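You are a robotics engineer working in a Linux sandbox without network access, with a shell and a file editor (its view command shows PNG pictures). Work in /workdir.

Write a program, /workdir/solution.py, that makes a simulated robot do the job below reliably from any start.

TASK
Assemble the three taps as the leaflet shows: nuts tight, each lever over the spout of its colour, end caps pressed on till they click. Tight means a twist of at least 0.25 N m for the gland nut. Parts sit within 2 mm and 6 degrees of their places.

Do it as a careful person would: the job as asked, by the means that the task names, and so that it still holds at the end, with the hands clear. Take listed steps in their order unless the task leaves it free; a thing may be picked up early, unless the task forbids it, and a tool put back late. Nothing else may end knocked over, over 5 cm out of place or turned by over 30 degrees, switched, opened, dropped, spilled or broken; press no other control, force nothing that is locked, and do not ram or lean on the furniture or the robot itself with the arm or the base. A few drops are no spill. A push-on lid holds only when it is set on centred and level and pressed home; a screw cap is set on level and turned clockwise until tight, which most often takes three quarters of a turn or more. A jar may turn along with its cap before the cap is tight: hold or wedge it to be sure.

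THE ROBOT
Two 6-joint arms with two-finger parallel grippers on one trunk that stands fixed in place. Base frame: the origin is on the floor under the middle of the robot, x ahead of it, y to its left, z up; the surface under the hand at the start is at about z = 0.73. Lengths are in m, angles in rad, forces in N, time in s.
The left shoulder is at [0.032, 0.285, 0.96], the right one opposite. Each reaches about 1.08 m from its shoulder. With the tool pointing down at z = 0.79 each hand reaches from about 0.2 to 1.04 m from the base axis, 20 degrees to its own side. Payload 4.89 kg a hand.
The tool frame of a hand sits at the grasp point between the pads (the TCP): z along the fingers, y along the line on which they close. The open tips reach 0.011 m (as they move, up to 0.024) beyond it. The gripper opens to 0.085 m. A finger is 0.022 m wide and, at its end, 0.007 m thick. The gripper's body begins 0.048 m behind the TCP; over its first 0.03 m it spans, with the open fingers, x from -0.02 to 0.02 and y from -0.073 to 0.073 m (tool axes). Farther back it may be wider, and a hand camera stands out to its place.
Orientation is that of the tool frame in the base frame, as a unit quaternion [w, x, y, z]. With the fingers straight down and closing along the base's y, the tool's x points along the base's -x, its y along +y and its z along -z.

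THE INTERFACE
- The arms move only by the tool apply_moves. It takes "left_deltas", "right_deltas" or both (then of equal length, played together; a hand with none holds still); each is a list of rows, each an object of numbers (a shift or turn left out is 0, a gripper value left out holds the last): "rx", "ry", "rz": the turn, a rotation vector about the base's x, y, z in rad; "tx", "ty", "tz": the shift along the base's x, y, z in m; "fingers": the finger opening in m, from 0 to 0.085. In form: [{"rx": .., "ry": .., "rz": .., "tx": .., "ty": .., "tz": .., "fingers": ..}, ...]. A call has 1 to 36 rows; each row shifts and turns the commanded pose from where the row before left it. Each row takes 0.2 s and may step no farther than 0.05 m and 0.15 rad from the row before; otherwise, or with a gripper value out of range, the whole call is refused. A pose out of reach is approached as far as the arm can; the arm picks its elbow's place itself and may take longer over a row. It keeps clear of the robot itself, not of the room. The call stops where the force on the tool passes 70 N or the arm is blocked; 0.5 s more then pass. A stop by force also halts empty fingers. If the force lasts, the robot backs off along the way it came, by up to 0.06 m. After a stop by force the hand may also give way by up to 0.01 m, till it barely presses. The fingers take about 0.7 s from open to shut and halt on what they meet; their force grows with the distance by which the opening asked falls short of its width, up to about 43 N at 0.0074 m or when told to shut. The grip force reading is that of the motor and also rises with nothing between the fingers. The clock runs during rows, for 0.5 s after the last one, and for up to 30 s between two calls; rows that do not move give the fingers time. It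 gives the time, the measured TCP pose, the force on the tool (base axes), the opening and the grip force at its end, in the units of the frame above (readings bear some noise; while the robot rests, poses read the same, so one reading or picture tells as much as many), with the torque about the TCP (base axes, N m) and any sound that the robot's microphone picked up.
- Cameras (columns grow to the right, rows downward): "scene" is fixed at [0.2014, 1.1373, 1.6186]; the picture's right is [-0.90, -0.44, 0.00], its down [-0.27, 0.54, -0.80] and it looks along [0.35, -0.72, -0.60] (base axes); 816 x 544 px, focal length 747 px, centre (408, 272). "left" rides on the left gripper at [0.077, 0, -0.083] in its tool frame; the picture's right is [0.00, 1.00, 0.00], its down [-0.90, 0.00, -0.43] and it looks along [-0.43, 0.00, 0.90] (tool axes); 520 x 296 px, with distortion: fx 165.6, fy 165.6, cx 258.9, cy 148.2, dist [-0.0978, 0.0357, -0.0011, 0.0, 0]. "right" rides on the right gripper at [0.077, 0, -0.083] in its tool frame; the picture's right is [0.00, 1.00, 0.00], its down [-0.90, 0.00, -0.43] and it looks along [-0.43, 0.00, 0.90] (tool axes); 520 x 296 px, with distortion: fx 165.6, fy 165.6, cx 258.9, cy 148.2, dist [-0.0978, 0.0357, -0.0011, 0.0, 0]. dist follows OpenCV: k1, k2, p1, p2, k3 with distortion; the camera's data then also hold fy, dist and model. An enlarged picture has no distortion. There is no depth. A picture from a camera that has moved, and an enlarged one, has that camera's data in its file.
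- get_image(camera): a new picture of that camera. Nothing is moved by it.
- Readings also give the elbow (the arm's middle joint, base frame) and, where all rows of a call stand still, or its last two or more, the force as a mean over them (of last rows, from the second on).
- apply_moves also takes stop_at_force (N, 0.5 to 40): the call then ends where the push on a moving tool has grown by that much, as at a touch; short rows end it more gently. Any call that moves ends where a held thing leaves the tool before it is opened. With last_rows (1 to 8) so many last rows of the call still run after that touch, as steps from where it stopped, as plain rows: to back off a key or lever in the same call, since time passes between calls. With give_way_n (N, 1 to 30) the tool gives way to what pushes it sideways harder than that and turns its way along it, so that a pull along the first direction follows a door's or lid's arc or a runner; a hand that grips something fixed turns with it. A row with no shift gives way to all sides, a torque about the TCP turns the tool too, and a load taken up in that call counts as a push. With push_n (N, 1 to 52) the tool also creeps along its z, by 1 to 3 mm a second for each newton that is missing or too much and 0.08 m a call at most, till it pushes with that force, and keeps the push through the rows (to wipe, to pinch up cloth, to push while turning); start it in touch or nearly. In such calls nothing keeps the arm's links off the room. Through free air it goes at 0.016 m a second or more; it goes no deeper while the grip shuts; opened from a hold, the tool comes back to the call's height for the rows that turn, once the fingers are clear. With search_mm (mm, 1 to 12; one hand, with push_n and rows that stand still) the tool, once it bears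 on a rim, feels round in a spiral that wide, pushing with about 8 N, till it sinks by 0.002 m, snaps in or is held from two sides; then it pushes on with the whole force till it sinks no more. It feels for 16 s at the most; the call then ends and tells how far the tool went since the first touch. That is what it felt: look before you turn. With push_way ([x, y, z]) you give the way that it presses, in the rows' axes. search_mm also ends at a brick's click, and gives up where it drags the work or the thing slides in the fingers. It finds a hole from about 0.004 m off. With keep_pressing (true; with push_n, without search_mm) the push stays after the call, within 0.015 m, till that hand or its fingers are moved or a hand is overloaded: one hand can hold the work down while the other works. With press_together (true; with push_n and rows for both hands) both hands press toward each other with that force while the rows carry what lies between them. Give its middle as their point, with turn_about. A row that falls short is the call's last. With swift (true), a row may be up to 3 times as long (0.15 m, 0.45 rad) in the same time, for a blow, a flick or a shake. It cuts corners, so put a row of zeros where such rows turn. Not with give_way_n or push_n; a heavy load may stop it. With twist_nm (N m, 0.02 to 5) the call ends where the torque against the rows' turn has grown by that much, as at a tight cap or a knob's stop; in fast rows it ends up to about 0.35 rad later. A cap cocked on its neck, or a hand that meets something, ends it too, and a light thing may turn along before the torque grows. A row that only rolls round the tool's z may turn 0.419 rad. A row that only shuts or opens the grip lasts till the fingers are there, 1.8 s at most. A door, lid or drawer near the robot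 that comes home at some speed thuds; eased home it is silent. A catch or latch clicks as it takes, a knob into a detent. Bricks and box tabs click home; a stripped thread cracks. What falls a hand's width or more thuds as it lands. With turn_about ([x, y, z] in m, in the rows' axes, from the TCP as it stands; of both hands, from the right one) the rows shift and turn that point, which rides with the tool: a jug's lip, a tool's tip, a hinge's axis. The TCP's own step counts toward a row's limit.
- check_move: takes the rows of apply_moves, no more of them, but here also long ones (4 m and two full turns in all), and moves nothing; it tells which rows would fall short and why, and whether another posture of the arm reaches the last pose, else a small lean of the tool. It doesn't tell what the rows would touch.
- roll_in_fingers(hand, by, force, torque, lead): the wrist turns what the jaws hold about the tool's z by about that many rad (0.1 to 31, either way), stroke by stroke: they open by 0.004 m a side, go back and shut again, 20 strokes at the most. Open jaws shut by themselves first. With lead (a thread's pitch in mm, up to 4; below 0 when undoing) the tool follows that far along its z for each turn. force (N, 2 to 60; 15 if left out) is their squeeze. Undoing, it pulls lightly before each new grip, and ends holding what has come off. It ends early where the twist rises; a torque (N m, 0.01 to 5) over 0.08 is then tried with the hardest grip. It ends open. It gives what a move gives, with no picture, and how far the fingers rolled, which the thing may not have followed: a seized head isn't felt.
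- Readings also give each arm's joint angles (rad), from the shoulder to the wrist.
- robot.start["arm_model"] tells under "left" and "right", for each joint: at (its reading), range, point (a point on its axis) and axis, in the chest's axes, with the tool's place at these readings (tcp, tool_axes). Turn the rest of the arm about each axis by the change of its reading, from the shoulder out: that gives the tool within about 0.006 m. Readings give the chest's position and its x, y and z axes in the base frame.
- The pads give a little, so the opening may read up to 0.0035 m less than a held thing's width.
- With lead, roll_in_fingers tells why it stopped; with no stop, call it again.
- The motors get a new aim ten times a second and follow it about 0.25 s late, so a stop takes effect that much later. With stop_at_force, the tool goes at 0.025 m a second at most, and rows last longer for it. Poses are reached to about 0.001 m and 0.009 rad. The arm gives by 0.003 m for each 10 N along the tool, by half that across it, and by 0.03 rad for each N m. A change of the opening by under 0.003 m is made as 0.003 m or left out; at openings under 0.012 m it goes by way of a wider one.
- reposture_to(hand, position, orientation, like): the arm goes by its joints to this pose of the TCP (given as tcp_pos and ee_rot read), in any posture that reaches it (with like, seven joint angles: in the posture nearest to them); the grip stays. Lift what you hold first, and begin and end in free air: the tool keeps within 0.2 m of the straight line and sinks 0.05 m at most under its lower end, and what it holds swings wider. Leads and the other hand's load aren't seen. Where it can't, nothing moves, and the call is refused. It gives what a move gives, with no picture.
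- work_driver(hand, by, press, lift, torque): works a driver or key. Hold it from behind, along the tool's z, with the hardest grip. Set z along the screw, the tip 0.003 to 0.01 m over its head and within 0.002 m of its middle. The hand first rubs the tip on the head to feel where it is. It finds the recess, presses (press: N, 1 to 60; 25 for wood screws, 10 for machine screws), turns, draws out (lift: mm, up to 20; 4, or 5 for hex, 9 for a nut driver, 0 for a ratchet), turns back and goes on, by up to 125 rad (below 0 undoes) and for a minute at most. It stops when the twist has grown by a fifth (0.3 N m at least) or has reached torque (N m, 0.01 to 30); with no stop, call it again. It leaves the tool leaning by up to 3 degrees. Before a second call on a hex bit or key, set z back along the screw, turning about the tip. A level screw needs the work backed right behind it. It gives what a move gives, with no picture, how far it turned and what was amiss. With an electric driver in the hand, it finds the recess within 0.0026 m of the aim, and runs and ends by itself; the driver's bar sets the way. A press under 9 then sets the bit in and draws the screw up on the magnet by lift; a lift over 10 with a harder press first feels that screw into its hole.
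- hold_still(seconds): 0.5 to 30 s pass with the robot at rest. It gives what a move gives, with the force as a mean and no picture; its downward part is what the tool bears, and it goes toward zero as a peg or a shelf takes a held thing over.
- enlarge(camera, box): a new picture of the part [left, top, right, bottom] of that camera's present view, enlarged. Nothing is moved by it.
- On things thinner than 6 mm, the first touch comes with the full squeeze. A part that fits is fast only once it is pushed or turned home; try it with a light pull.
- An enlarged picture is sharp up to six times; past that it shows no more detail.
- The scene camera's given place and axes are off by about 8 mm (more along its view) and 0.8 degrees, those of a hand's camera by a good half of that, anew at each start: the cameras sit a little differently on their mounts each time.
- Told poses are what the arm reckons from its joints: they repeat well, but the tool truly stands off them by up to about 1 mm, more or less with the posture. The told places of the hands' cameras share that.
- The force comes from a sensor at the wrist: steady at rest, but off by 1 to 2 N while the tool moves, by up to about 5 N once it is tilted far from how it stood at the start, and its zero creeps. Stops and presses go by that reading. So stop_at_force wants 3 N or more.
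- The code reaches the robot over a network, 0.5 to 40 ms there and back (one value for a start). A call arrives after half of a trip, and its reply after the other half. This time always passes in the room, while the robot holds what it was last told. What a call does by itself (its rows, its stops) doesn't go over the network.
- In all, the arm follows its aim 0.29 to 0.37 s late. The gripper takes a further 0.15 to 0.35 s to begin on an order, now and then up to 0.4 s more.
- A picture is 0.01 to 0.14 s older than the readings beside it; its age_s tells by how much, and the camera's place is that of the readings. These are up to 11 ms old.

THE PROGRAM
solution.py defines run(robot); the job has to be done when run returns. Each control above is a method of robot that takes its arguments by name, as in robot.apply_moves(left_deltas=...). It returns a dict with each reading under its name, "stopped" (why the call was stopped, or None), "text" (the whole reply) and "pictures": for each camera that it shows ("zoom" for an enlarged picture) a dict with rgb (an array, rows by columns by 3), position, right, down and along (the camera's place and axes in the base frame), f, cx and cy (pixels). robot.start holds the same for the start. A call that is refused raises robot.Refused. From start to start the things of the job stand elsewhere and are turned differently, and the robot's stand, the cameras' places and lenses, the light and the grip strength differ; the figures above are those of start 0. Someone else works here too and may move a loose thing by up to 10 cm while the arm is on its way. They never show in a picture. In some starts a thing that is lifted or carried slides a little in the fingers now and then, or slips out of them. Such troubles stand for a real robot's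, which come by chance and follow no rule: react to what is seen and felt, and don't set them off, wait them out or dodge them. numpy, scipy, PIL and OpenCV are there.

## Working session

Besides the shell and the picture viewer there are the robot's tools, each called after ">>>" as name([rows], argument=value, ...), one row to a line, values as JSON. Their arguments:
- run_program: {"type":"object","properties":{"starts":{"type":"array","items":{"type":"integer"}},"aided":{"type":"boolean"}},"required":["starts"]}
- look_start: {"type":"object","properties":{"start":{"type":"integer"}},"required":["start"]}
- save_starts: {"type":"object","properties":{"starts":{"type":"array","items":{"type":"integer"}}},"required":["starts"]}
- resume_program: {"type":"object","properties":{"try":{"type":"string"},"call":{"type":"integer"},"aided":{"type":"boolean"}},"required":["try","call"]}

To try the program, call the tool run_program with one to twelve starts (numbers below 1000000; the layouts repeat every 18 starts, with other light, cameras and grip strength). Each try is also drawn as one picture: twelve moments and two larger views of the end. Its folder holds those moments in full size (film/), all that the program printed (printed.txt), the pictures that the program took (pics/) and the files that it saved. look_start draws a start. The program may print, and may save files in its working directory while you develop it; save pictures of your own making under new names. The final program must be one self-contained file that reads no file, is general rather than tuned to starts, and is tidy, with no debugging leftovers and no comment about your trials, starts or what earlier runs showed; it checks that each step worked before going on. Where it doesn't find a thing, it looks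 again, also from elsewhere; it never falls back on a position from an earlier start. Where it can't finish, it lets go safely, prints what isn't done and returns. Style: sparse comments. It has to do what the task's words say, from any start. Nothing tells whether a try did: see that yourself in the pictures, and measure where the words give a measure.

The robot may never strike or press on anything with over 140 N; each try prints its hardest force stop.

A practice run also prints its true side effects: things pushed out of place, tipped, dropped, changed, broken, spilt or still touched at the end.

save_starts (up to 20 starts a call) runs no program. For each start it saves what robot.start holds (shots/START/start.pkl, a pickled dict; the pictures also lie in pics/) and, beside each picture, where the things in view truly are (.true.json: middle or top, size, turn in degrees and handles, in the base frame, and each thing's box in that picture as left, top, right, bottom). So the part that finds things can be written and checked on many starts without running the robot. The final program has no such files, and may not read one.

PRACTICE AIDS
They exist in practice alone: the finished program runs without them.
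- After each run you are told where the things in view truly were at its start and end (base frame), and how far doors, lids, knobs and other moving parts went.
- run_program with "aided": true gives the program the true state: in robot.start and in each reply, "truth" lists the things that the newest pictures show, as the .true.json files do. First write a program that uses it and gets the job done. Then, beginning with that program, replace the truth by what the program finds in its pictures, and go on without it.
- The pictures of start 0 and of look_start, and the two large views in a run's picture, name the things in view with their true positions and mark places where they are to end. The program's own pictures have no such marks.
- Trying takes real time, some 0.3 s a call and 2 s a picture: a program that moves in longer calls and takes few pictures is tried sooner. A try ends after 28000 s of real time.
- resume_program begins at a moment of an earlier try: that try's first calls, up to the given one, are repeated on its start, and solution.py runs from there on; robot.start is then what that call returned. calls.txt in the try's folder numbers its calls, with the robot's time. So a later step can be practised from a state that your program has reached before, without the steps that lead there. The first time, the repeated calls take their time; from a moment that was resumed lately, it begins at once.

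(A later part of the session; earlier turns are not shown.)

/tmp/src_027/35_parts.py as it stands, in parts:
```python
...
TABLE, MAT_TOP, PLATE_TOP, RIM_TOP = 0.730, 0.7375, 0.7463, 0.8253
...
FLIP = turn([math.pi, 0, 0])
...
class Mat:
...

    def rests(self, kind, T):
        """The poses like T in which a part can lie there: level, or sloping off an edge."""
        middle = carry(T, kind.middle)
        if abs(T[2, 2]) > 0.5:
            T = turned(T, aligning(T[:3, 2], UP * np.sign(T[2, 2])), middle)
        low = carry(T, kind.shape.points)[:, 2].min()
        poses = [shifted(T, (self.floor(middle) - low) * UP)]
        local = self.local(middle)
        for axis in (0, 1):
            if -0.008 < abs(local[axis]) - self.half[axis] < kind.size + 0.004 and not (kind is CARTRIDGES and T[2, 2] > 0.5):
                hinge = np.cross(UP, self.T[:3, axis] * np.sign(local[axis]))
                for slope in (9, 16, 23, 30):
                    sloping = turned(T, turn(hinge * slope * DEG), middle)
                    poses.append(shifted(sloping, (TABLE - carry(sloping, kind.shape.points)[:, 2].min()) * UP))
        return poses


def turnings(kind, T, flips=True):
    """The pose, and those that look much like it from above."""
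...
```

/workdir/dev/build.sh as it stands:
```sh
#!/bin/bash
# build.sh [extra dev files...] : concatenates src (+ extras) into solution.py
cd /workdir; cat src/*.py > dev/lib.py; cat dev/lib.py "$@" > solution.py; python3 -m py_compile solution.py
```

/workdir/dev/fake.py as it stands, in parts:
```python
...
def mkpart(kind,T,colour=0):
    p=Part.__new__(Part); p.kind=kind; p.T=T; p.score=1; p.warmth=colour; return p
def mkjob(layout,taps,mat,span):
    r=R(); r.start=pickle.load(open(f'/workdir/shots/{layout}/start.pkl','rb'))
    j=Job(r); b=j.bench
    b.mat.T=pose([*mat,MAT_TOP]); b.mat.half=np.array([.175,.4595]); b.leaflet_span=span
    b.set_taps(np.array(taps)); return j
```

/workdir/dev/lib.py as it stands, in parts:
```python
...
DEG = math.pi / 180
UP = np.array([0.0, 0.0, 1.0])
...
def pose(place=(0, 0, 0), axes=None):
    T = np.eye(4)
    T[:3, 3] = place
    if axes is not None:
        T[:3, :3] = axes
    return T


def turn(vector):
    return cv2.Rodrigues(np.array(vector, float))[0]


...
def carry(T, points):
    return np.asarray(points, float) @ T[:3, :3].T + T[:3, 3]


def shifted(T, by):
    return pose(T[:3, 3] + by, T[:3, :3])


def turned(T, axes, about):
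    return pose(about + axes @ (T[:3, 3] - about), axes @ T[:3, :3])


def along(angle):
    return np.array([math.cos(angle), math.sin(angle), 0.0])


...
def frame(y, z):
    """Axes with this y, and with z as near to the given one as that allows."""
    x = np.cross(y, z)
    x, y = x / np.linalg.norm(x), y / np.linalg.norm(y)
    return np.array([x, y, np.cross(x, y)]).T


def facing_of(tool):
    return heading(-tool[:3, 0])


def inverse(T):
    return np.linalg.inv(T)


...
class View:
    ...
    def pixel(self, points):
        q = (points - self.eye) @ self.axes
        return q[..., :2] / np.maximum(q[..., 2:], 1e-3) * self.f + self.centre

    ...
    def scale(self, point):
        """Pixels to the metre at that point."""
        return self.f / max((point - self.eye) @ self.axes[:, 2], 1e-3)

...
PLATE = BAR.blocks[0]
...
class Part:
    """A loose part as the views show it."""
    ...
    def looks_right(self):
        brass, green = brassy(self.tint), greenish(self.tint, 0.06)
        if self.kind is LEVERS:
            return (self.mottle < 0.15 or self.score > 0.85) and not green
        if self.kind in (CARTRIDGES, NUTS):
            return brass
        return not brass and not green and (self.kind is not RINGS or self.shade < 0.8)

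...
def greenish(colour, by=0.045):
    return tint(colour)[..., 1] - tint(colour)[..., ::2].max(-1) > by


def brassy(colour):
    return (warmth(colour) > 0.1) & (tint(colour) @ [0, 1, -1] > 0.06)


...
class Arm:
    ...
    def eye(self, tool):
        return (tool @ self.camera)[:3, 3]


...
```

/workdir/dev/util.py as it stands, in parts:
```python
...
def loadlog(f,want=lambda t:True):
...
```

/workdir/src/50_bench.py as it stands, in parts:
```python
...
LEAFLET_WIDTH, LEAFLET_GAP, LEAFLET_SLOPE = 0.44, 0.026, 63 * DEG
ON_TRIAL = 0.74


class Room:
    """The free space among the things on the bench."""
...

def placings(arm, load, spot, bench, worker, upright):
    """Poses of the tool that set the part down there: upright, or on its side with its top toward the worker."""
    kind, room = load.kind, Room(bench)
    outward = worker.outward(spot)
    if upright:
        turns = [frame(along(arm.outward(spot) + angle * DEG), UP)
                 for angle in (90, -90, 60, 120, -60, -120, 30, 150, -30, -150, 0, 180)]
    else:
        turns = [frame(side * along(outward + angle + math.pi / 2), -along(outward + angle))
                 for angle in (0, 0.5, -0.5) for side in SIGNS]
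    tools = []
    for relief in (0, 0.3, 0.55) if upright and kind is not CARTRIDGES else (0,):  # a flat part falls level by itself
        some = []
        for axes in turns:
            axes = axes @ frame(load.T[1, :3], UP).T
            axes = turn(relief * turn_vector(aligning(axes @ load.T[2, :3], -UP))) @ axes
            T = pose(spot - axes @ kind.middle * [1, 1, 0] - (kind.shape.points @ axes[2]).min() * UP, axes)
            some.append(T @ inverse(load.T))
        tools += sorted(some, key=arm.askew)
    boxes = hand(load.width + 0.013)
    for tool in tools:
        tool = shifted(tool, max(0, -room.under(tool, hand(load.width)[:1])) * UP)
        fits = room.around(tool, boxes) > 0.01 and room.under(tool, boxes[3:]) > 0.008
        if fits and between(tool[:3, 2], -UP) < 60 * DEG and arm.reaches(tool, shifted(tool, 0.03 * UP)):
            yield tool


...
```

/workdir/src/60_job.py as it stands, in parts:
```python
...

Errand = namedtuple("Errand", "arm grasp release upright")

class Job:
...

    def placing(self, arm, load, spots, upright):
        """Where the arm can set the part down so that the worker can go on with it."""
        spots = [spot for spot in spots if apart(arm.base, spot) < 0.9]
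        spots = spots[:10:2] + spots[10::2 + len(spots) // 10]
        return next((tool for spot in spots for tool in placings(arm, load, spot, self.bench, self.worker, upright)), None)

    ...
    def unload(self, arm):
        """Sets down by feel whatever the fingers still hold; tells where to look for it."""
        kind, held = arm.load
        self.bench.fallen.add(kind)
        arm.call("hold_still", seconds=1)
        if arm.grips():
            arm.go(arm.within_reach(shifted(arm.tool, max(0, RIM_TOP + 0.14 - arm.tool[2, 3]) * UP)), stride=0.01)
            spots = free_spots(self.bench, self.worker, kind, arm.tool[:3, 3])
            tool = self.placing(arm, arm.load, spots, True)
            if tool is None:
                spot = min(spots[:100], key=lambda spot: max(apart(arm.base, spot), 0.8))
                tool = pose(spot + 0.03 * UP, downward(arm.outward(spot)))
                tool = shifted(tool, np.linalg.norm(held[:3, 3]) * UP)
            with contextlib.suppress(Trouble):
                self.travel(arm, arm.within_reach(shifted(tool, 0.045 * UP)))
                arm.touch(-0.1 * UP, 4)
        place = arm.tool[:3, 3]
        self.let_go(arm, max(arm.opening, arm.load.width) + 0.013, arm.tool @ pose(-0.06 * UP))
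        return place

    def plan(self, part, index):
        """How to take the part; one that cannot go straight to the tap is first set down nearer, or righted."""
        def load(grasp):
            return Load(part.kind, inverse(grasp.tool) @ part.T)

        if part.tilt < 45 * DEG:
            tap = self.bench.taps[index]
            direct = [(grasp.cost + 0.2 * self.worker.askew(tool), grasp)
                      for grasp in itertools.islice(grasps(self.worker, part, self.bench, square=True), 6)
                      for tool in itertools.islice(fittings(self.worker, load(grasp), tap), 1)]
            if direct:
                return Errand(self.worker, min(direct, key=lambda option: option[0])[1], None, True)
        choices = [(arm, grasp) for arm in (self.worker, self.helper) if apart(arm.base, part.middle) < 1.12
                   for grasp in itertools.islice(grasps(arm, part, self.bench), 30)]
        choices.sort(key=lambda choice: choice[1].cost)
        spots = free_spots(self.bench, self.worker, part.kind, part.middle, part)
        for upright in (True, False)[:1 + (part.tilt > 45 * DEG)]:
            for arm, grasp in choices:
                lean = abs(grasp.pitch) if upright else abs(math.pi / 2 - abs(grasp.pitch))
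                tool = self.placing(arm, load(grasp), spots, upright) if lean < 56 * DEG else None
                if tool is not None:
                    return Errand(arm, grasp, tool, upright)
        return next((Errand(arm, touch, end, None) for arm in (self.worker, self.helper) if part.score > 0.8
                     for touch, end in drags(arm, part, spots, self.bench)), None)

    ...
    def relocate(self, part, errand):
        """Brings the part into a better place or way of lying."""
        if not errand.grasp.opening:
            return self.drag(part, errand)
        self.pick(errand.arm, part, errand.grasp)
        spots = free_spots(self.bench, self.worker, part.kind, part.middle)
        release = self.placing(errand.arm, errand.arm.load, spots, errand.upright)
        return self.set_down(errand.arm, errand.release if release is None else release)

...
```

View /tmp/m.png

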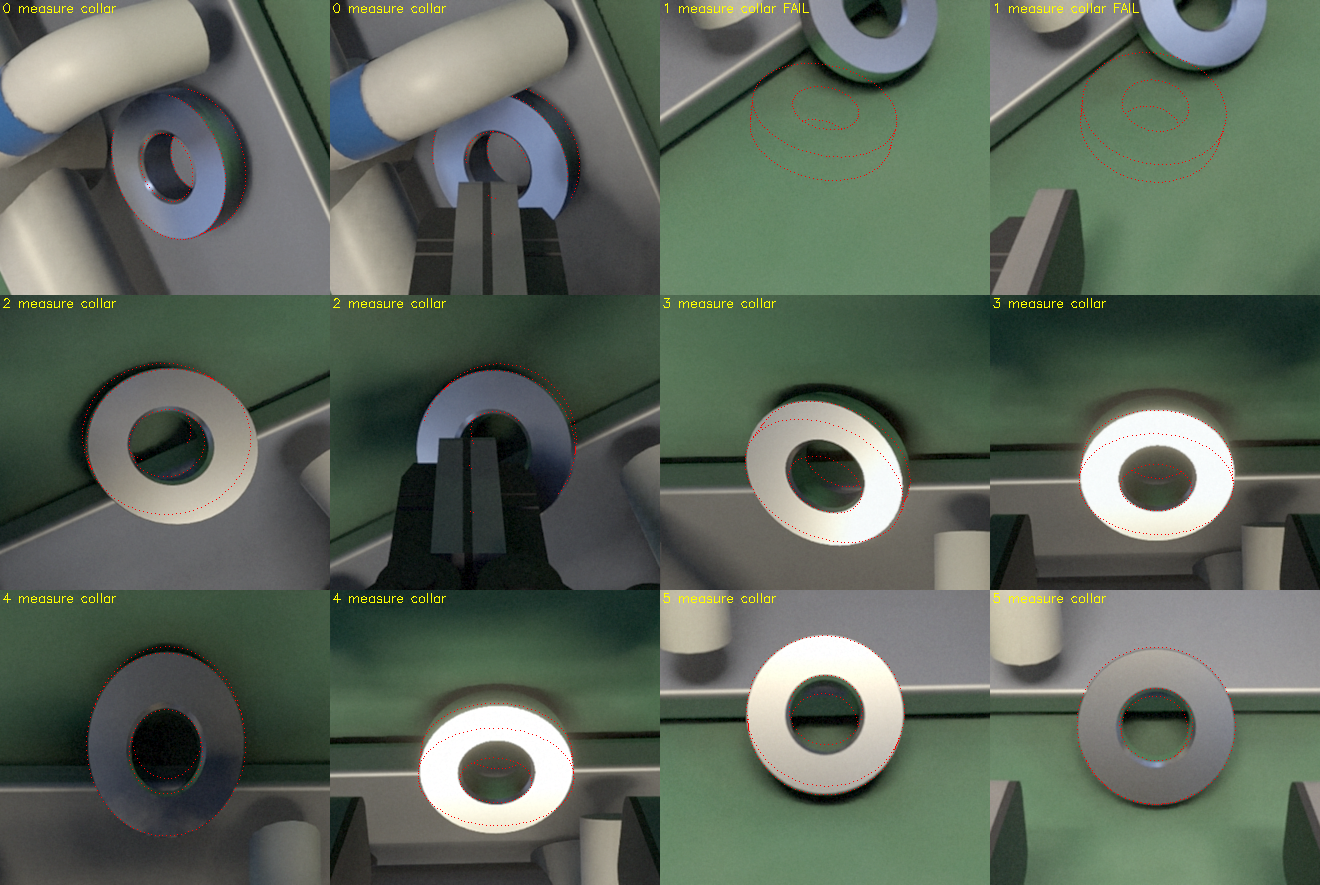

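```bash
cd /workdir && python3 - <<'EOF'
p='src/35_parts.py'; s=open(p).read()
a=s.index("        local = self.local(middle)\n        for axis in (0, 1):"); b=s.index("        return poses\n\n\ndef turnings")
s=s[:a]+'''        for outward, floor in self.steps(middle, kind.size) if kind is not CARTRIDGES or T[2, 2] < 0.5 else []:
            for slope in (9, 16, 23, 30):
                sloping = turned(T, turn(np.cross(UP, outward) * slope * DEG), middle)
                poses.append(shifted(sloping, (floor - carry(sloping, kind.shape.points)[:, 2].min()) * UP))
'''+s[b:]
s=s.replace('''    def rests(self, kind, T):''','''    def steps(self, point, radius):
        """The edges of the mat and the plate off which a part here may hang: the way over each and the level beyond."""
        slabs = [(self.T, self.half, TABLE)]
        if self.bar is not None:
            slabs.append((self.bar @ pose(PLATE.mean(1)), np.ptp(PLATE[:2], axis=1) / 2, MAT_TOP))
        for T, half, below in slabs:
            local = carry(inverse(T), point)[:2]
            beyond = np.abs(local) - half
            for axis in np.flatnonzero((beyond > -0.008) & (beyond.max() < radius + 0.004)):
                yield T[:3, axis] * np.sign(local[axis]), below

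    def rests(self, kind, T):''')
open(p,'w').write(s)
p='src/50_bench.py'; s=open(p).read()
s=s.replace('''def placings(arm, load, spot, bench, worker, upright):
    """Poses of the tool that set the part down there: upright, or on its side with its top toward the worker."""
    kind, room = load.kind, Room(bench)
    outward = worker.outward(spot)
    if upright:
        turns = [frame(along(arm.outward(spot) + angle * DEG), UP)
''','''def placings(arm, load, spot, bench, worker, tilt):
    """Poses of the tool that set the part down there: upright, on its side with its top toward the worker, or upturned."""
    kind, room = load.kind, Room(bench)
    outward, flat = worker.outward(spot), tilt != SIDEWAYS
    if flat:
        turns = [frame(along(arm.outward(spot) + angle * DEG), math.cos(tilt) * UP)
''')
s=s.replace("if upright and kind is not CARTRIDGES else","if flat and kind is not CARTRIDGES else")
s=s.replace("ON_TRIAL = 0.74\n","ON_TRIAL = 0.74\nTILTS = UPRIGHT, SIDEWAYS, UPTURNED = 0, math.pi / 2, math.pi\n")
open(p,'w').write(s)
p='src/60_job.py'; s=open(p).read()
s=s.replace('"arm grasp release upright"','"arm grasp release tilt"')
s=s.replace("def placing(self, arm, load, spots, upright)","def placing(self, arm, load, spots, tilt)").replace("self.worker, upright)), None)","self.worker, tilt)), None)")
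s=s.replace("self.placing(arm, arm.load, spots, True)","self.placing(arm, arm.load, spots, UPRIGHT)")
s=s.replace("key=lambda option: option[0])[1], None, True)","key=lambda option: option[0])[1], None, UPRIGHT)")
s=s.replace('''        for upright in (True, False)[:1 + (part.tilt > 45 * DEG)]:
            for arm, grasp in choices:
                lean = abs(grasp.pitch) if upright else abs(math.pi / 2 - abs(grasp.pitch))
                tool = self.placing(arm, load(grasp), spots, upright) if lean < 56 * DEG else None
                if tool is not None:
                    return Errand(arm, grasp, tool, upright)
''','''        for tilt, (arm, grasp) in itertools.product(TILTS, choices):
            if tilt < part.tilt + 45 * DEG and abs(tilt - abs(grasp.pitch)) < 56 * DEG:
                tool = self.placing(arm, load(grasp), spots, tilt)
                if tool is not None:
                    return Errand(arm, grasp, tool, tilt)
''')
s=s.replace("spots, errand.upright)","spots, errand.tilt)")
open(p,'w').write(s)
EOF
grep -n "upright" src/*.py; dev/build.sh dev/trace.py
cat > /tmp/t.py <<'EOF'
import sys,time; sys.path.insert(0,'/workdir/dev')
from fake import *
j=mkjob(3,[(.74,.285,RIM_TOP),(.74,.19,RIM_TOP),(.74,.095,RIM_TOP)],(0.705,0.189),(-.23,.24))
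b=j.bench; b.stages=[4,4,3]
Ts=[pose([.6986,.1181,PLATE_TOP+.011],FLIP), pose([.70,.14,PLATE_TOP+.011],FLIP), pose([.68,.14,PLATE_TOP+.011],FLIP)]
for y in (.14,.157,.175,.19):
  for ax in (FLIP,np.eye(3)):
    r=b.mat.rests(COLLARS,pose([.657,y,.75],ax)); print(len(r)); Ts+=r[2:5:2]
for T in Ts:
    p=mkpart(COLLARS,T); b.parts=[p]
    t=time.time(); e=j.plan(p,2)
    print(p.middle*1000, round(p.tilt/DEG), '%.1f'%(time.time()-t), e and (e.arm.side,e.grasp.opening,e.grasp.tool[:3,2].round(2),round(facing_of(e.grasp.tool)/DEG), e.release is not None and (e.release-e.grasp.tool)[:3,3].round(3), e.tilt))
EOF
python3 /tmp/t.py
```

```text
src/50_bench.py:287:    """Poses of the tool that set the part down there: upright, on its side with its top toward the worker, or upturned."""
5
5
5
5
5
5
5
5
[698.6 118.1 751.8] 180 6.6 ('left', 0, array([ 0.35, -0.35, -0.87]), 58, array([-0.08,  0.07,  0.  ]), None)
[700.  140.  751.8] 180 7.5 ('left', 0, array([ 0.21,  0.21, -0.96]), -1, array([-0.1, -0. ,  0. ]), None)
[680.  140.  751.8] 180 7.8 ('right', 0.051, array([ 0.81, -0.  , -0.59]), -180, array([-0.08, -0.18,  0.  ]), 1.5707963267948966)
[657.   140.   746.89] 164 2.0 ('right', 0.051, array([ 0.79, -0.  , -0.62]), 180, array([-0.06,  0.01,  0.  ]), 3.141592653589793)
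[657.   140.   749.71] 150 1.8 ('left', 0.051, array([-0.1 ,  0.  , -0.99]), 0, array([-0.07, -0.  , -0.  ]), 3.141592653589793)
[657.   140.   748.02] 16 0.8 ('left', 0.051, array([ 0.12,  0.  , -0.99]), 0, array([-0.07,  0.  , -0.  ]), 0)
[657.   140.   751.76] 30 0.1 ('left', 0.051, array([ 0.5 ,  0.  , -0.87]), 0, False, 0)
[657.   157.   746.89] 164 2.1 ('right', 0.051, array([ 0.79, -0.  , -0.62]), 180, array([-0.06,  0.01,  0.  ]), 3.141592653589793)
[657.   157.   749.71] 150 1.9 ('left', 0.051, array([-0.1 ,  0.  , -0.99]), 0, array([-0.07, -0.  , -0.  ]), 3.141592653589793)
[657.   157.   748.02] 16 0.9 ('left', 0.051, array([ 0.12,  0.  , -0.99]), 0, array([-0.07,  0.  , -0.  ]), 0)
[657.   157.   751.76] 30 0.0 ('left', 0.051, array([ 0.5 ,  0.  , -0.87]), 0, False, 0)
[657.   175.   746.89] 164 2.0 ('right', 0.051, array([ 0.79, -0.  , -0.62]), 180, array([-0.06,  0.02,  0.  ]), 3.141592653589793)
[657.   175.   749.71] 150 1.9 ('left', 0.051, array([-0.1 ,  0.  , -0.99]), 0, array([-0.07,  0.  , -0.  ]), 3.141592653589793)
[657.   175.   748.02] 16 0.9 ('left', 0.051, array([ 0.12,  0.  , -0.99]), 0, array([-0.07,  0.01, -0.  ]), 0)
[657.   175.   751.76] 30 0.1 ('left', 0.051, array([ 0.5 ,  0.  , -0.87]), 0, False, 0)
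[657.   190.   746.89] 164 2.1 ('right', 0.051, array([ 0.79, -0.  , -0.62]), 180, array([-0.06,  0.02,  0.  ]), 3.141592653589793)
[657.   190.   749.71] 150 1.9 ('left', 0.051, array([-0.1 ,  0.  , -0.99]), 0, array([-0.07,  0.01, -0.  ]), 3.141592653589793)
[657.   190.   748.02] 16 0.9 ('left', 0.051, array([ 0.12,  0.  , -0.99]), 0, array([-0.07,  0.01, -0.  ]), 0)
[657.   190.   751.76] 30 0.1 ('left', 0.051, array([ 0.5 ,  0.  , -0.87]), 0, False, 0)
```

```bash
cd /workdir && python3 dev/mkresume.py 027_start219 '[4,4,3]' 0.6986 0.1181
```

```text
(no output)
```

>>> resume_program(try="027_start219", call=480)

```text
start 219: the program ran to its end; ended at 2227 s after 469 calls; force stops 0; side effects: none; picture: runs/029_start219/film.png
truly, at the start (base frame, m): tap bar middle [0.725, 0.19, 0.782], turned -90.0 degrees; tap cartridge middle [0.846, 0.389, 0.774], turned -114.0 degrees; sealing ring middle [0.852, 0.295, 0.742], turned -88.0 degrees; chrome collar middle [0.827, -0.006, 0.743], turned -14.0 degrees; white lever middle [0.701, -0.105, 0.745], turned -90.0 degrees; tap cartridge middle [0.84, 0.456, 0.774], turned -147.0 degrees; sealing ring middle [0.749, 0.412, 0.742], turned -20.0 degrees; chrome collar middle [0.717, -0.269, 0.743], turned 1.0 degrees; orange lever middle [0.741, -0.198, 0.745], turned -30.0 degrees; tap cartridge middle [0.784, 0.727, 0.742], turned -15.0 degrees; sealing ring middle [0.687, 0.589, 0.742], turned -147.0 degrees; chrome collar middle [0.808, -0.263, 0.743], turned 140.0 degrees; blue lever middle [0.851, 0.184, 0.745], turned 124.0 degrees; gland nut middle [0.506, 0.085, 0.74], turned -142.0 degrees; end cap middle [0.628, 0.007, 0.743], turned 93.0 degrees; gland nut middle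 [0.512, 0.31, 0.745], turned 16.0 degrees
truly, at the end (base frame, m): tap bar middle [0.725, 0.19, 0.782], turned -90.0 degrees; tap cartridge middle [0.74, 0.191, 0.836], turned -91.0 degrees; chrome collar middle [0.74, 0.285, 0.843], turned 1.0 degrees; white lever middle [0.72, 0.286, 0.857], turned -94.0 degrees; tap cartridge middle [0.74, 0.285, 0.836], turned -94.0 degrees; chrome collar middle [0.74, 0.095, 0.843], turned -85.0 degrees; orange lever middle [0.721, 0.191, 0.856], turned -91.0 degrees; tap cartridge middle [0.74, 0.095, 0.836], turned -92.0 degrees; chrome collar middle [0.741, 0.19, 0.843], turned 174.0 degrees; blue lever middle [0.721, 0.096, 0.857], turned -92.0 degrees; gland nut middle [0.74, 0.19, 0.828], turned -175.0 degrees; end cap middle [0.74, 0.285, 0.87], turned 137.0 degrees; gland nut middle [0.74, 0.095, 0.828], turned -25.0 degrees; end cap middle [0.74, 0.19, 0.871], turned -66.0 degrees; gland nut middle [0.74, 0.285, 0.828], turned -33.0 degrees; end cap middle [0.74, 0.095, 0.87], turned 142.0 degrees
```

```bash
cd /workdir && grep -v "^ *[0-9]*      \(collar\|lever\|end cap\)" runs/029_start219/trace.txt | grep -v "   {\|   move" | cut -c1-180 | head -70
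```

```text
  1236 SEARCH [698.6 118.1 737.5] 0
  1244 parts: 7 mat [705.2 189.1] [352.5 920.7] leaflet [-220.  250.]
  1244 MOUNT collar 2  real 26 cpu 19
  1274   measured collar [698.9 118.4 755.5] tilt180 yaw-180 s0.86 w-0.17 sh0.88 [0.58, 0.63] moved 1.0 
  1274   DRAG left collar [698.9 118.4 755.5] tilt180 yaw-180 s0.86 w-0.17 sh0.88 z [ 50.   -0.  -86.6] facing -90 shift [-76.7  64.1   0. ]
  1302   dragged collar [622.6 184.  743. ] tilt180 yaw-180 s0.86 w-0.17 sh0.88
  1326   measured collar [639.7 186.4 742.5] tilt165 yaw180 s0.09 w0.01 sh0.95 [0.08, 0.05] moved 16.5 FAIL
  1326 TROUBLE Missing('the collar is not where it was', array([0.6, 0.2, 0.7])) 
  1326 SEARCH [622.6 184.  743. ] 0
  1346 parts: 14 mat [705.2 189.1] [352.5 920.7] leaflet [-220.  250.]
  1346 MOUNT collar 2  real 121 cpu 58
  1370   measured collar [653.7 155.6 749.3] tilt153 yaw-0 s0.96 w-0.11 sh1.41 [0.69, 0.66] moved 1.8 FAIL
  1370 TROUBLE Missing('the collar is not where it was', array([0.7, 0.2, 0.7])) 
  1370 SEARCH [654.6 154.2 745.8] 1
  1379 parts: 12 mat [705.2 189.1] [352.5 920.7] leaflet [-220.  250.]
  1379 MOUNT collar 2  real 162 cpu 81
  1418   measured collar [653.5 155.5 749.3] tilt155 yaw180 s0.93 w0.05 sh1.76 [0.64, 0.67] moved 1.8 
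  1440   measured collar [653.9 155.6 749.2] tilt152 yaw180 s0.96 w-0.15 sh1.50 [0.69, 0.65] moved 0.3 FAIL
  1440 TROUBLE Missing('the collar is not where it was', array([0.7, 0.2, 0.7])) 
  1440 SEARCH [653.5 155.5 749.3] 2
  1450 parts: 13 mat [705.2 189.1] [352.5 920.7] leaflet [-220.  250.]
  1450 MOUNT collar 2  real 236 cpu 110
  1495   measured collar [653.4 155.3 749.6] tilt151 yaw-0 s0.95 w0.05 sh2.06 [0.66, 0.67] moved 2.0 
  1518   measured collar [654.1 155.4 748.7] tilt151 yaw-0 s0.97 w-0.20 sh0.87 [0.68, 0.68] moved 0.7 
  1518   pick left facing -3 pitch -153 open 51 cost 2.97
  1532   held [-6.2 -0.8 13.1] d [-0.6 -0.8 -0.1] tilt 152.9 score 0.66
  1536   held [-6.3 -0.7 13.1] d [-0.1  0.   0. ] tilt 152.7 score 0.62
  1543   set down left collar [578.9 158.4 743. ] tilt180 yaw153 s1.00 w0.06 sh4.53
  1552   measured collar [578.3 159.1 742.4] tilt180 yaw153 s0.93 w0.05 sh0.96 [0.64, 0.66] moved 1.0 
  1552   pick left facing -90 pitch -126 open 51 cost 2.46
  1567   held [-3.9 -0.7 17. ] d [-0.2 -0.7  0.8] tilt 125.8 score 0.56
  1574   held [-4.1 -0.7 17. ] d [-0.1  0.  -0. ] tilt 125.8 score 0.75
  1581   set down left collar [578.6  78.7 756.5] tilt90 yaw133 s1.00 w-0.06 sh0.77
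  1600   measured collar [582.1  76.5 755.5] tilt89 yaw30 s1.07 w-0.08 sh0.66 [0.75, 0.75] moved 4.1 
  1600   pick right facing 118 pitch -36 open 51 cost 0.93
  1612   held [ 8.9 -1.1 22.7] d [-0.8 -1.1 -0.6] tilt 35.8 score 0.76
  1617   held [ 9.2 -1.1 22.3] d [ 0.3  0.  -0.4] tilt 36.0 score 0.73
  1623   set down right collar [578.8  98.3 743. ] tilt0 yaw45 s1.00 w0.04 sh0.75
  1640   measured collar [578.6  97.3 743.7] tilt0 yaw45 s1.01 w-0.15 sh2.65 [0.7, 0.72] moved 1.0 
  1640   pick left facing -45 pitch 0 open 51 cost 0.02
  1650   held [ 0.4 -0.8 25. ] d [ 0.1 -0.8  0.1] tilt 0.8 score 0.71
  1650   low [578.5  97.3 800.3] short 163
  1654   tap True off [-0.1  0.2  0. ] rot [-0.  -0.  -0.3] score 0.63
  1654   held [ 0.4 -0.8 25.1] d [-0.1  0.   0.1] tilt 0.9 score 0.72
  1667   seated 1 off [-0.2 -0.6 -0.3] rot [ 0.4 -0.1 -0. ] s1.20 through 0.15
  1667 MOUNT lever 0  real 400 cpu 143
  1672   measured lever [ 701.3 -106.7  744.9] tilt0 yaw-90 s1.11 w0.05 sh1.83 [0.87, 0.87] moved 0.6 
  1672   pick left facing 0 pitch 0 open 40 cost 0.07
  1682   held [-1.1 -0.9 24.6] d [-0.6 -0.9 -0. ] tilt 0.6 score 0.79
  1684   low [724.7 -25.3 802.6] short 310
  1690   tap True off [-0.3 -0.5 -0.1] rot [ 0.  -0.  -0.3] score 0.78
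  1690   held [-1.2 -0.9 24.7] d [-0.1 -0.   0.1] tilt 0.7 score 0.77
  1707   seated 1 off [0.7 0.4 0.7] rot [ 1.2 -0.1 -3.9] s1.00 through 0.04
  1707 MOUNT lever 1  real 436 cpu 145
  1707 TROUBLE Missing('no orange lever is to be seen') 
  1711   seated FAIL 2 off [ 0.1 -0.1 -5.8] rot [ 0.3 -0.6  0.8] s0.26 through -9.00
  1711 SURVEY 1
  1775 parts: 21 mat [705.9 188.6] [351.5 919.4] leaflet [-220.  250.]
  1775 MOUNT lever 1  real 617 cpu 273
  1819   measured lever [ 741.5 -198.7  745.1] tilt0 yaw-30 s1.05 w0.50 sh1.63 [0.85, 0.8] moved 0.7 
  1819   pick right facing 60 pitch 0 open 40 cost 0.07
  1829   held [-0.3 -1.  25.2] d [-0.8 -1.  -0.3] tilt 0.2 score 0.77
  1831   held [-0.4 -1.  25.2] d [-0.1  0.  -0.1] tilt 0.4 score 0.77
  1838   set down right lever [ 700.4 -101.1  744. ] tilt0 yaw-64 s1.00 w0.46 sh2.37
  1856   measured lever [ 700.6 -101.6  744.2] tilt0 yaw-64 s1.10 w0.45 sh1.86 [0.86, 0.86] moved 0.7 
  1856   pick left facing 26 pitch 0 open 40 cost 0.11
  1865   held [ 0.  -0.7 26. ] d [-0.1 -0.7 -0.1] tilt 0.3 score 0.81
  1868   low [721.7 -45.5 803.7] short 235
  1873   tap True off [-0.5  0.5 -0.1] rot [0. 0. 0.] score 0.82
  1873   held [ 0.  -0.9 26. ] d [-0.  -0.1  0.1] tilt 0.2 score 0.74
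```

```bash
cd /workdir && cat > /tmp/t3.py <<'EOF'
import sys,re; sys.path.insert(0,'/workdir/dev')
from util import *
L=loadlog('/workdir/runs/029_start219/log.pkl',lambda t:'measure collar' in t)
for t,s,T,vs in L:
    p=Part(COLLARS,T,vs); print(t,round(p.score,2),(p.tint*100).round(1),brassy(p.tint),greenish(p.tint,.06),round(p.shade,2))
EOF
python3 /tmp/t3.py; grep -h "measured.*FAIL" runs/02[4-7]*/trace.txt | awk '{for(i=1;i<=NF;i++) if($i ~ /^s[0-9]\./){v=substr($i,2)+0; if(v>0.7) print}}' | cut -c1-160 | head -20
```

```text
measure collar 0.86 [28.3 31.6 40. ] False False 0.88
measure collar FAIL 0.09 [29. 42. 29.] False True 0.95
measure collar FAIL 0.96 [27.9 40.3 31.9] False True 1.41
measure collar 0.93 [34.  33.8 32.2] False False 1.76
measure collar FAIL 0.96 [26.7 44.3 29. ] False True 1.5
measure collar 0.95 [35.4 33.8 30.8] False False 2.06
measure collar 0.97 [24.1 37.  38.9] False False 0.87
measure collar 0.93 [35.2 34.  30.8] False False 0.96
measure collar 1.07 [29.8 32.1 38.1] False False 0.66
measure collar 1.01 [27.9 31.4 40.7] False False 2.65
  1088   measured lever [720.8  26.6 743.2] tilt1 yaw-55 s1.08 w-0.53 sh1.82 [0.86, 0.82] moved 1.9 FAIL
  1112   measured lever [721.   26.8 743.5] tilt1 yaw-55 s1.08 w-0.53 sh1.81 [0.87, 0.82] moved 1.0 FAIL
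```

```bash
cd /workdir && python3 - <<'EOF'
p='src/35_parts.py'; s=open(p).read()
s=s.replace('''        brass, green = brassy(self.tint), greenish(self.tint, 0.06)
        if self.kind is LEVERS:
            return (self.mottle < 0.15 or self.score > 0.85) and not green
        if self.kind in (CARTRIDGES, NUTS):
            return brass
''','''        brass, green, sure = brassy(self.tint), greenish(self.tint, 0.06), self.score > 0.85
        if self.kind is LEVERS:
            return (self.mottle < 0.15 or sure) and not green
        if self.kind in (CARTRIDGES, NUTS):
            return brass
        if self.kind is COLLARS and sure:  # chrome may mirror the mat
            return not brass
''')
open(p,'w').write(s)
EOF
cat src/20_vision.py; awk 'length>120{c++} END{print c}' src/*.py; awk 'length>120{print FILENAME":"FNR": "length}' src/*.py | tr '\n' ' '; python3 -m pyflakes dev/lib.py 2>&1 | head
```

```text
# ---------------------------------------------------------------- pictures and edge fitting

class View:
    """An enlarged picture and its camera, corrected by the measured error of the mount."""

    def __init__(self, picture, mount, camera=np.eye(4)):
        self.rgb = picture["rgb"].astype(np.float32)
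        self.smooth = cv2.GaussianBlur(self.rgb, (0, 0), 0.8)
        self.size = np.array(self.rgb.shape[1::-1])
        self.f = picture["f"]
        self.centre = np.array([picture["cx"], picture["cy"]]) - 0.5
        self.told = camera_pose(picture)
        self.tool = self.told @ inverse(camera)
        self.hiders = []
        self.fields = {}
        self.mount = mount
        self.remount(mount)

    def remount(self, mount):
        T = self.told @ pose(mount[:3], turn(mount[3:]))
        self.eye, self.axes = T[:3, 3], T[:3, :3]

    def pixel(self, points):
        q = (points - self.eye) @ self.axes
        return q[..., :2] / np.maximum(q[..., 2:], 1e-3) * self.f + self.centre

    def ray(self, uv):
        xy = (uv - self.centre) / self.f
        return np.concatenate([xy, np.ones_like(xy[..., :1])], -1) @ self.axes.T

    def on_level(self, uv, z):
        ray = self.ray(uv)
        return self.eye + ray * (z - self.eye[2]) / np.minimum(ray[..., 2:], -1e-3)

    def scale(self, point):
        """Pixels to the metre at that point."""
        return self.f / max((point - self.eye) @ self.axes[:, 2], 1e-3)

    def shows(self, uv, margin=3):
        return ((uv > margin) & (uv < self.size - 1 - margin)).all(-1)

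    def sample(self, uv):
        uv = uv.astype(np.float32)
        return cv2.remap(self.smooth, uv[..., 0], uv[..., 1], cv2.INTER_LINEAR, borderMode=cv2.BORDER_REPLICATE)

    def field(self, shrink):
        if shrink not in self.fields:
            size = self.size // shrink
            whole = self.rgb[:size[1] * shrink, :size[0] * shrink]
            self.fields[shrink] = edge_field(cv2.resize(whole, tuple(size), interpolation=cv2.INTER_AREA))
        return self.fields[shrink]

    def edginess(self, uv, normals):
        u, v = np.rint(uv).astype(int).T
        return (self.field(1)[v, u] * doubled(normals)).real

    def trace(self, shape, T):
        """The shape's edges in sight: their points, pixels and unit normals in the picture."""
        points, ways = shape.edges(T, self.eye)
        uv = self.pixel(points)
        step = self.pixel(points + 1e-4 * ways) - uv
        length = np.linalg.norm(step, axis=1)
        keep = self.shows(uv) & (length > 0.3e-4 * self.scale(T[:3, 3]))
        keep[keep] = unhidden(points[keep], self.eye, self.hiders)
        return points[keep], uv[keep], step[keep][:, ::-1] * [1, -1] / length[keep, None]


def unhidden(points, eye, hiders):
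    seen = np.ones(len(points), bool)
    for shape, T in hiders:
        seen &= ~shape.hides(carry(inverse(T), points), carry(inverse(T), eye))
    return seen


def camera_pose(picture):
    axes = np.array([picture["right"], picture["down"], picture["along"]]).T
    return pose(picture["position"], Rotation.from_matrix(axes).as_matrix())


def edge_field(image, valid=None):
    """Complex picture: the size is near 1 on a clear edge, the angle twice that of its normal."""
    image = cv2.GaussianBlur(image, (0, 0), 0.8)
    slope = (cv2.Sobel(image, -1, 1, 0) + 1j * cv2.Sobel(image, -1, 0, 1)) / 8
    square, energy = (slope * slope).sum(2), (np.abs(slope) ** 2).sum(2)
    parts = cv2.GaussianBlur(np.dstack([square.real, square.imag, energy]).astype(np.float32), (0, 0), 0.8)
    grain = np.percentile(parts[..., 2] if valid is None else parts[..., 2][valid], 35)
    floor = 2.5 * grain + 0.3 + 0.15 * cv2.GaussianBlur(parts[..., 2], (0, 0), 3)
    return ((parts[..., 0] + 1j * parts[..., 1]) / (parts[..., 2] + floor)).astype(np.complex64)


def doubled(normals):
    return ((normals[:, 0] - 1j * normals[:, 1]) ** 2).astype(np.complex64)


def agreement(shape, T, views):
    """How much of the shape's edges the pictures show, from about 0 to 1."""
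    shown = [view.edginess(*view.trace(shape, T)[1:]) for view in views]
    return shape.handicap(T) * sum(map(np.sum, shown)) / sum(max(len(edges), shape.least) for edges in shown)


def showing_through(shape, T, views, cover):
    """The same for just those edges that the cover, a shape with its pose, would hide."""
    shown = []
    for view in views:
        points, uv, normals = view.trace(shape, T)
        shown += [*view.edginess(uv, normals)[~unhidden(points, view.eye, [cover])]]
    return sum(shown) / max(len(shown), 10)


def slide(shape, T, view, reach):
    """The best shift of the shape across the picture: its score and the pixel of the shape's origin."""
    scale = view.scale(T[:3, 3])
    shrink = max(1, round(scale * 0.55 * MM))
    field = view.field(shrink)
    _, uv, normals = view.trace(shape, T)
    origin = view.pixel(T[:3, 3])
    if len(uv) < shape.least / 2:
        return 0.0, origin
    stride = 1 + len(uv) // 160
    u, v = np.rint((uv[::stride] + 0.5) / shrink - 0.5).astype(int).T
    span = math.ceil(reach * scale / shrink)
    windows = np.lib.stride_tricks.sliding_window_view(np.pad(field, span + 1), (2 * span + 1,) * 2)
    scores = np.tensordot(doubled(normals[::stride]), windows[v + 1, u + 1], 1).real
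    row, column = np.unravel_index(scores.argmax(), scores.shape)
    return scores.max() / max(len(u), shape.least / stride), origin + shrink * np.array([column - span, row - span])


def nearest_edges(view, uv, normals, span):
    """For each point, the distance along its normal to the likeliest edge, and that edge's weight."""
    steps = np.arange(-span - 2, span + 3)
    line = uv[:, None] + steps[:, None] * normals[:, None]
    sideways = normals[:, None, ::-1] * [1, -1]
    colours = sum(view.sample(line + k * sideways) for k in (-3, -1.5, 0, 1.5, 3)) / 5
    slope = np.linalg.norm(colours[:, 2:] - colours[:, :-2], axis=2) / 2
    before, at, after = slope[:, :-2], slope[:, 1:-1], slope[:, 2:]
    merit = np.sqrt(at) * ((at >= before) & (at > after)) * np.exp(-0.7 * (steps[2:-2] / span) ** 2)
    pick = np.arange(len(uv)), merit.argmax(1)
    fraction = 0.5 * (before[pick] - after[pick]) / np.minimum(before[pick] - 2 * at[pick] + after[pick], -1e-6)
    weight = (merit[pick] > 0) * at[pick] ** 2 / (at[pick] ** 2 + 9)
    return steps[2:-2][pick[1]] + np.clip(fraction, -0.5, 0.5), weight


def refine(shape, T, views, play, prior):
    """Draws the shape onto the edges. `play` is the spread round `prior`, in shifts and turns of its own axes."""
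    for span in (1.0, 0.8, 0.6, 0.5, 0.4, 0.3, 0.3, 0.3):
        rows, gaps, weights = [], [], []
        for view in views:
            points, uv, normals = view.trace(shape, T)
            if not len(uv):
                continue
            scale = view.scale(T[:3, 3])
            gap, weight = nearest_edges(view, uv, normals, max(2, round(span * MM * scale)))
            q = (points - view.eye) @ view.axes
            pull = np.c_[normals, -(normals * q[:, :2]).sum(1) / q[:, 2]] * view.f / q[:, 2:] @ view.axes.T
            rows.append(np.c_[pull @ T[:3, :3], np.cross(points - T[:3, 3], pull) @ T[:3, :3]])
            gaps.append(gap)
            weights.append(weight)
        if not rows:
            break
        rows, gaps, weights = np.vstack(rows), np.concatenate(gaps), np.concatenate(weights)
        offset = inverse(T) @ prior
        back = np.r_[offset[:3, 3], turn_vector(offset)]
        stiffness = np.diag(1 / np.square(play))
        step = np.zeros(6)
        for softness in (12, 6, 3):
            w = 0.1 * weights / (1 + ((gaps - rows @ step) / (softness * span * 0.7)) ** 2)
            step = np.linalg.solve(rows.T @ (rows * w[:, None]) + stiffness, rows.T @ (w * gaps) + stiffness @ back)
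        T = T @ pose(step[:3], turn(step[3:]))
    return T


def locate(shape, guesses, views, reach, play, tries=4):
    """Searches within `reach` of each guessed pose; gives the best pose and its agreement."""
    starts = []
    for guess in guesses:
        normal = guess[:3, :3] @ np.diag(np.square(0.5 * MM / np.array(play[:3]))) @ guess[:3, :3].T
        score, target = 0.0, normal @ guess[:3, 3]
        for view in views:
            share, uv = slide(shape, guess, view, reach)
            ray = view.ray(uv) / np.linalg.norm(view.ray(uv))
            across = np.eye(3) - np.outer(ray, ray)
            score, normal, target = score + share, normal + across, target + across @ view.eye
        starts.append((score * shape.handicap(guess), pose(np.linalg.solve(normal, target), guess[:3, :3]), guess))
    starts.sort(key=lambda start: -start[0])
    fits = [refine(shape, T, views, play, guess) for _, T, guess in starts[:tries]]
    scores = [agreement(shape, T, views) for T in fits]
    return fits[int(np.argmax(scores))], max(scores)


class MountFit:
    """Solves for the error of a camera's mount, and for the places of the marks that it sees from many sides."""

    def __init__(self, marks, mount):
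        self.marks, self.mount, self.views, self.sights = marks, mount.copy(), [], []
        self.places = self.guessed = np.array([T[:3, 3] for _, T in marks])

    def misfit(self, x):
        strayed = (x[6:].reshape(-1, 3) - self.guessed) / [0.015, 0.015, 0.001]
        errors = [x[:6] / np.r_[0.003, 0.003, 0.006, [0.5 * DEG] * 3], strayed.ravel()]
        for index, view, uv in self.sights:
            view.remount(x[:6])
            place = x[6:].reshape(-1, 3)[index]
            error = (view.pixel(place) - uv) / view.scale(place) / (0.25 * MM)
            errors.append(error / (1 + error @ error / 16) ** 0.25)
        return np.concatenate(errors)

    def add(self, views, reach=None):
        reach = reach or (0.015 if len(self.sights) < 4 * len(self.marks) else 0.003)
        for index, view in views:
            view.remount(self.mount)
            (shape, T), ray = self.marks[index], self.places[index] - view.eye
            guesses = [pose(view.eye + ray * (1 + further / np.linalg.norm(ray)), T[:3, :3])
                       for further in np.linspace(-1.2, 1.2, 7) * reach]
            T, score = locate(shape, guesses, [view], reach, [0.02] * 3 + [0.01] * 3, 3)
            if score > 0.35:
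                self.sights.append((index, view, view.pixel(T[:3, 3])))
        self.views += views
        x = least_squares(self.misfit, np.r_[self.mount, self.places.ravel()], x_scale=MM).x
        self.mount, self.places = x[:6], x[6:].reshape(-1, 3)

    def holds(self):
        """Goes through all the views once more; tells whether they agree."""
        views, self.views, self.sights = self.views, [], []
        self.add(views, 0.0015)
        errors = np.abs(self.misfit(np.r_[self.mount, self.places.ravel()])[6 + self.places.size:])
        return len(self.sights) >= 4 * len(self.marks) and np.percentile(errors, 80) < 2
19
src/35_parts.py:98: 129 src/35_parts.py:200: 121 src/35_parts.py:206: 127 src/35_parts.py:212: 125 src/35_parts.py:316: 129 src/40_arm.py:69: 121 src/40_arm.py:227: 121 src/50_bench.py:147: 131 src/50_bench.py:274: 121 src/50_bench.py:287: 123 src/50_bench.py:314: 123 src/50_bench.py:321: 125 src/60_job.py:109: 121 src/60_job.py:134: 124 src/60_job.py:155: 125 src/60_job.py:192: 126 src/60_job.py:217: 127 src/60_job.py:393: 125 src/60_job.py:423: 132 
python3.13: No module named pyflakes
```

```bash
cd /workdir && grep -H "measured lever" runs/*/trace.txt | grep -v "tilt[0-9] \|tilt[12][0-9] " | cut -c1-170 | head; grep -H -B3 "TROUBLE" runs/02[0-7]*/trace.txt | grep "TROUBLE" | grep -c "left the tool"; grep -h "TROUBLE" runs/02[4-7]*/trace.txt | sed 's/^ *[0-9]* //; s/, array.*//; s/row [0-9]*/row N/' | cut -c1-110 | sort | uniq -c | sort -rn
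```

```text
37
     40 TROUBLE Missing('the sealing ring cannot be taken where it lies'
     27 TROUBLE Trouble('the left arm was stopped: stopped in row N (left hand): the held thing left the tool; the com
     13 TROUBLE Missing('the collar cannot be taken where it lies'
      7 TROUBLE Missing('the lever cannot be taken where it lies'
      6 TROUBLE Missing('the end cap is not where it was'
      5 TROUBLE Missing('the gland nut is not where it was'
      5 TROUBLE Missing('the collar is not where it was'
      4 TROUBLE Trouble('the right arm was stopped: stopped in row N (right hand): the held thing left the tool; the c
      4 TROUBLE Missing('the sealing ring was missed'
      4 TROUBLE Missing('the sealing ring is not where it was'
      4 TROUBLE Missing('the lever is not where it was'
      4 TROUBLE Missing('the end cap cannot be taken where it lies'
      3 TROUBLE Trouble('the sealing ring is not in the hand as it was') 
      3 TROUBLE Trouble('the cartridge is not in the hand as it was') 
      3 TROUBLE Missing('the cartridge is not where it was'
      3 TROUBLE Missing('no further gland nut is to be seen') 
      2 TROUBLE Trouble('the gland nut is not in the hand as it was') 
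      2 TROUBLE Trouble('the collar is not in the hand as it was') 
      2 TROUBLE Missing('the gland nut cannot be taken where it lies'
      1 TROUBLE Trouble('the lever is not in the hand as it was') 
      1 TROUBLE Trouble('the end cap is not in the hand as it was') 
      1 TROUBLE Missing('the sealing ring is caught'
      1 TROUBLE Missing('the cartridge cannot be taken where it lies'
      1 TROUBLE Missing('no orange lever is to be seen') 
      1 TROUBLE Missing('no further end cap is to be seen') 
      1 TROUBLE Missing('no further collar is to be seen') 
      1 TROUBLE Missing('no further cartridge is to be seen') 
      1 TROUBLE Missing('no blue lever is to be seen') 
```

```bash
cd /workdir && cat dev/util.py | head -40; cat > /tmp/t4.py <<'EOF'
import sys,re; sys.path.insert(0,'/workdir/dev')
from util import *
L=loadlog('/workdir/runs/029_start219/log.pkl',lambda t:'measure lever' in t or 'held lever' in t)
from PIL import Image
ims=[]
for t,s,T,vs in L[:6]:
    v=vs[-1]; c=v.pixel(T[:3,3]+[0,0,.01]).astype(int); r=int(v.scale(T[:3,3])*.02)
    ims.append(Image.fromarray(v.rgb.astype(np.uint8)).crop((c[0]-r,c[1]-r,c[0]+r,c[1]+r)).resize((330,330),Image.LANCZOS))
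S=Image.new('RGB',(990,660))
for k,i in enumerate(ims): S.paste(i,(k%3*330,k//3*330))
S.save('/tmp/m.png')
EOF
python3 /tmp/t4.py
```

```text
import sys,pickle,json,glob,time; sys.path.insert(0,'/workdir/dev')
from lib import *
from PIL import Image
np.set_printoptions(precision=2,suppress=True,linewidth=160,legacy='1.25')
def revive(d):
    v=View.__new__(View); v.__dict__=dict(d); v.rgb=v.rgb.astype(np.float32); v.smooth=cv2.GaussianBlur(v.rgb,(0,0),0.8); v.fields={}; return v
def loadview(f,mount=np.zeros(6)):
    d=json.load(open(f[:-4]+'.json')); d['rgb']=np.array(Image.open(f).convert('RGB')); return View(d,mount)
def gam(im,g=0.7): return (255*(np.clip(im,0,255)/255.)**g).astype(np.uint8)
def overlay(v,items,scale=1,crop=None):
    im=gam(cv2.resize(v.rgb,None,fx=scale,fy=scale,interpolation=cv2.INTER_CUBIC))
    for sh,T in items:
        for u in (v.trace(sh,T)[1]+.5)*scale-.5:
            x,y=int(round(u[0])),int(round(u[1])); im[y:y+1+(scale>1.2),x:x+1+(scale>1.2)]=(255,0,0)
    if crop:
        c=int(np.clip(v.pixel(items[0][1][:3,3])[0]*scale,crop*scale/2,im.shape[1]-crop*scale/2)); im=im[:,c-int(crop*scale/2):c+int(crop*scale/2)]
    return im
def msheet(ims,cols,out='/tmp/m.png'):
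    h=max(i.shape[0] for i in ims); w=max(i.shape[1] for i in ims)
    W=np.zeros((h*((len(ims)+cols-1)//cols),w*cols,3),np.uint8)
    for k,i in enumerate(ims): W[k//cols*h:k//cols*h+i.shape[0],k%cols*w:k%cols*w+i.shape[1]]=i
    Image.fromarray(W).save(out)
def tilts(T,amounts=(12,24)):
    return [T]+[pose(T[:3,3],turn(a*DEG*along(k*math.pi/4))@T[:3,:3]) for a in amounts for k in range(8)]
def mkshape(d):
    s=Shape.__new__(Shape); s.__dict__=d; return s
def loadlog_old(f):
    out=[]
    for t,s,T,vs in pickle.load(open(f,'rb')):
        vs=[revive(v) for v in vs]
        for v in vs: v.hiders=[(mkshape(h),p) for h,p in v.hiders]
        out.append((t,mkshape(s),T,vs))
    return out
def label(im,t):
    im=np.ascontiguousarray(im); cv2.putText(im,t,(2,12),0,.42,(255,255,0)); return im
def loadlog(f,want=lambda t:True):
    out=[]
    with open(f,'rb') as h:
        while True:
            try: t,s,T,vs=pickle.load(h)
```

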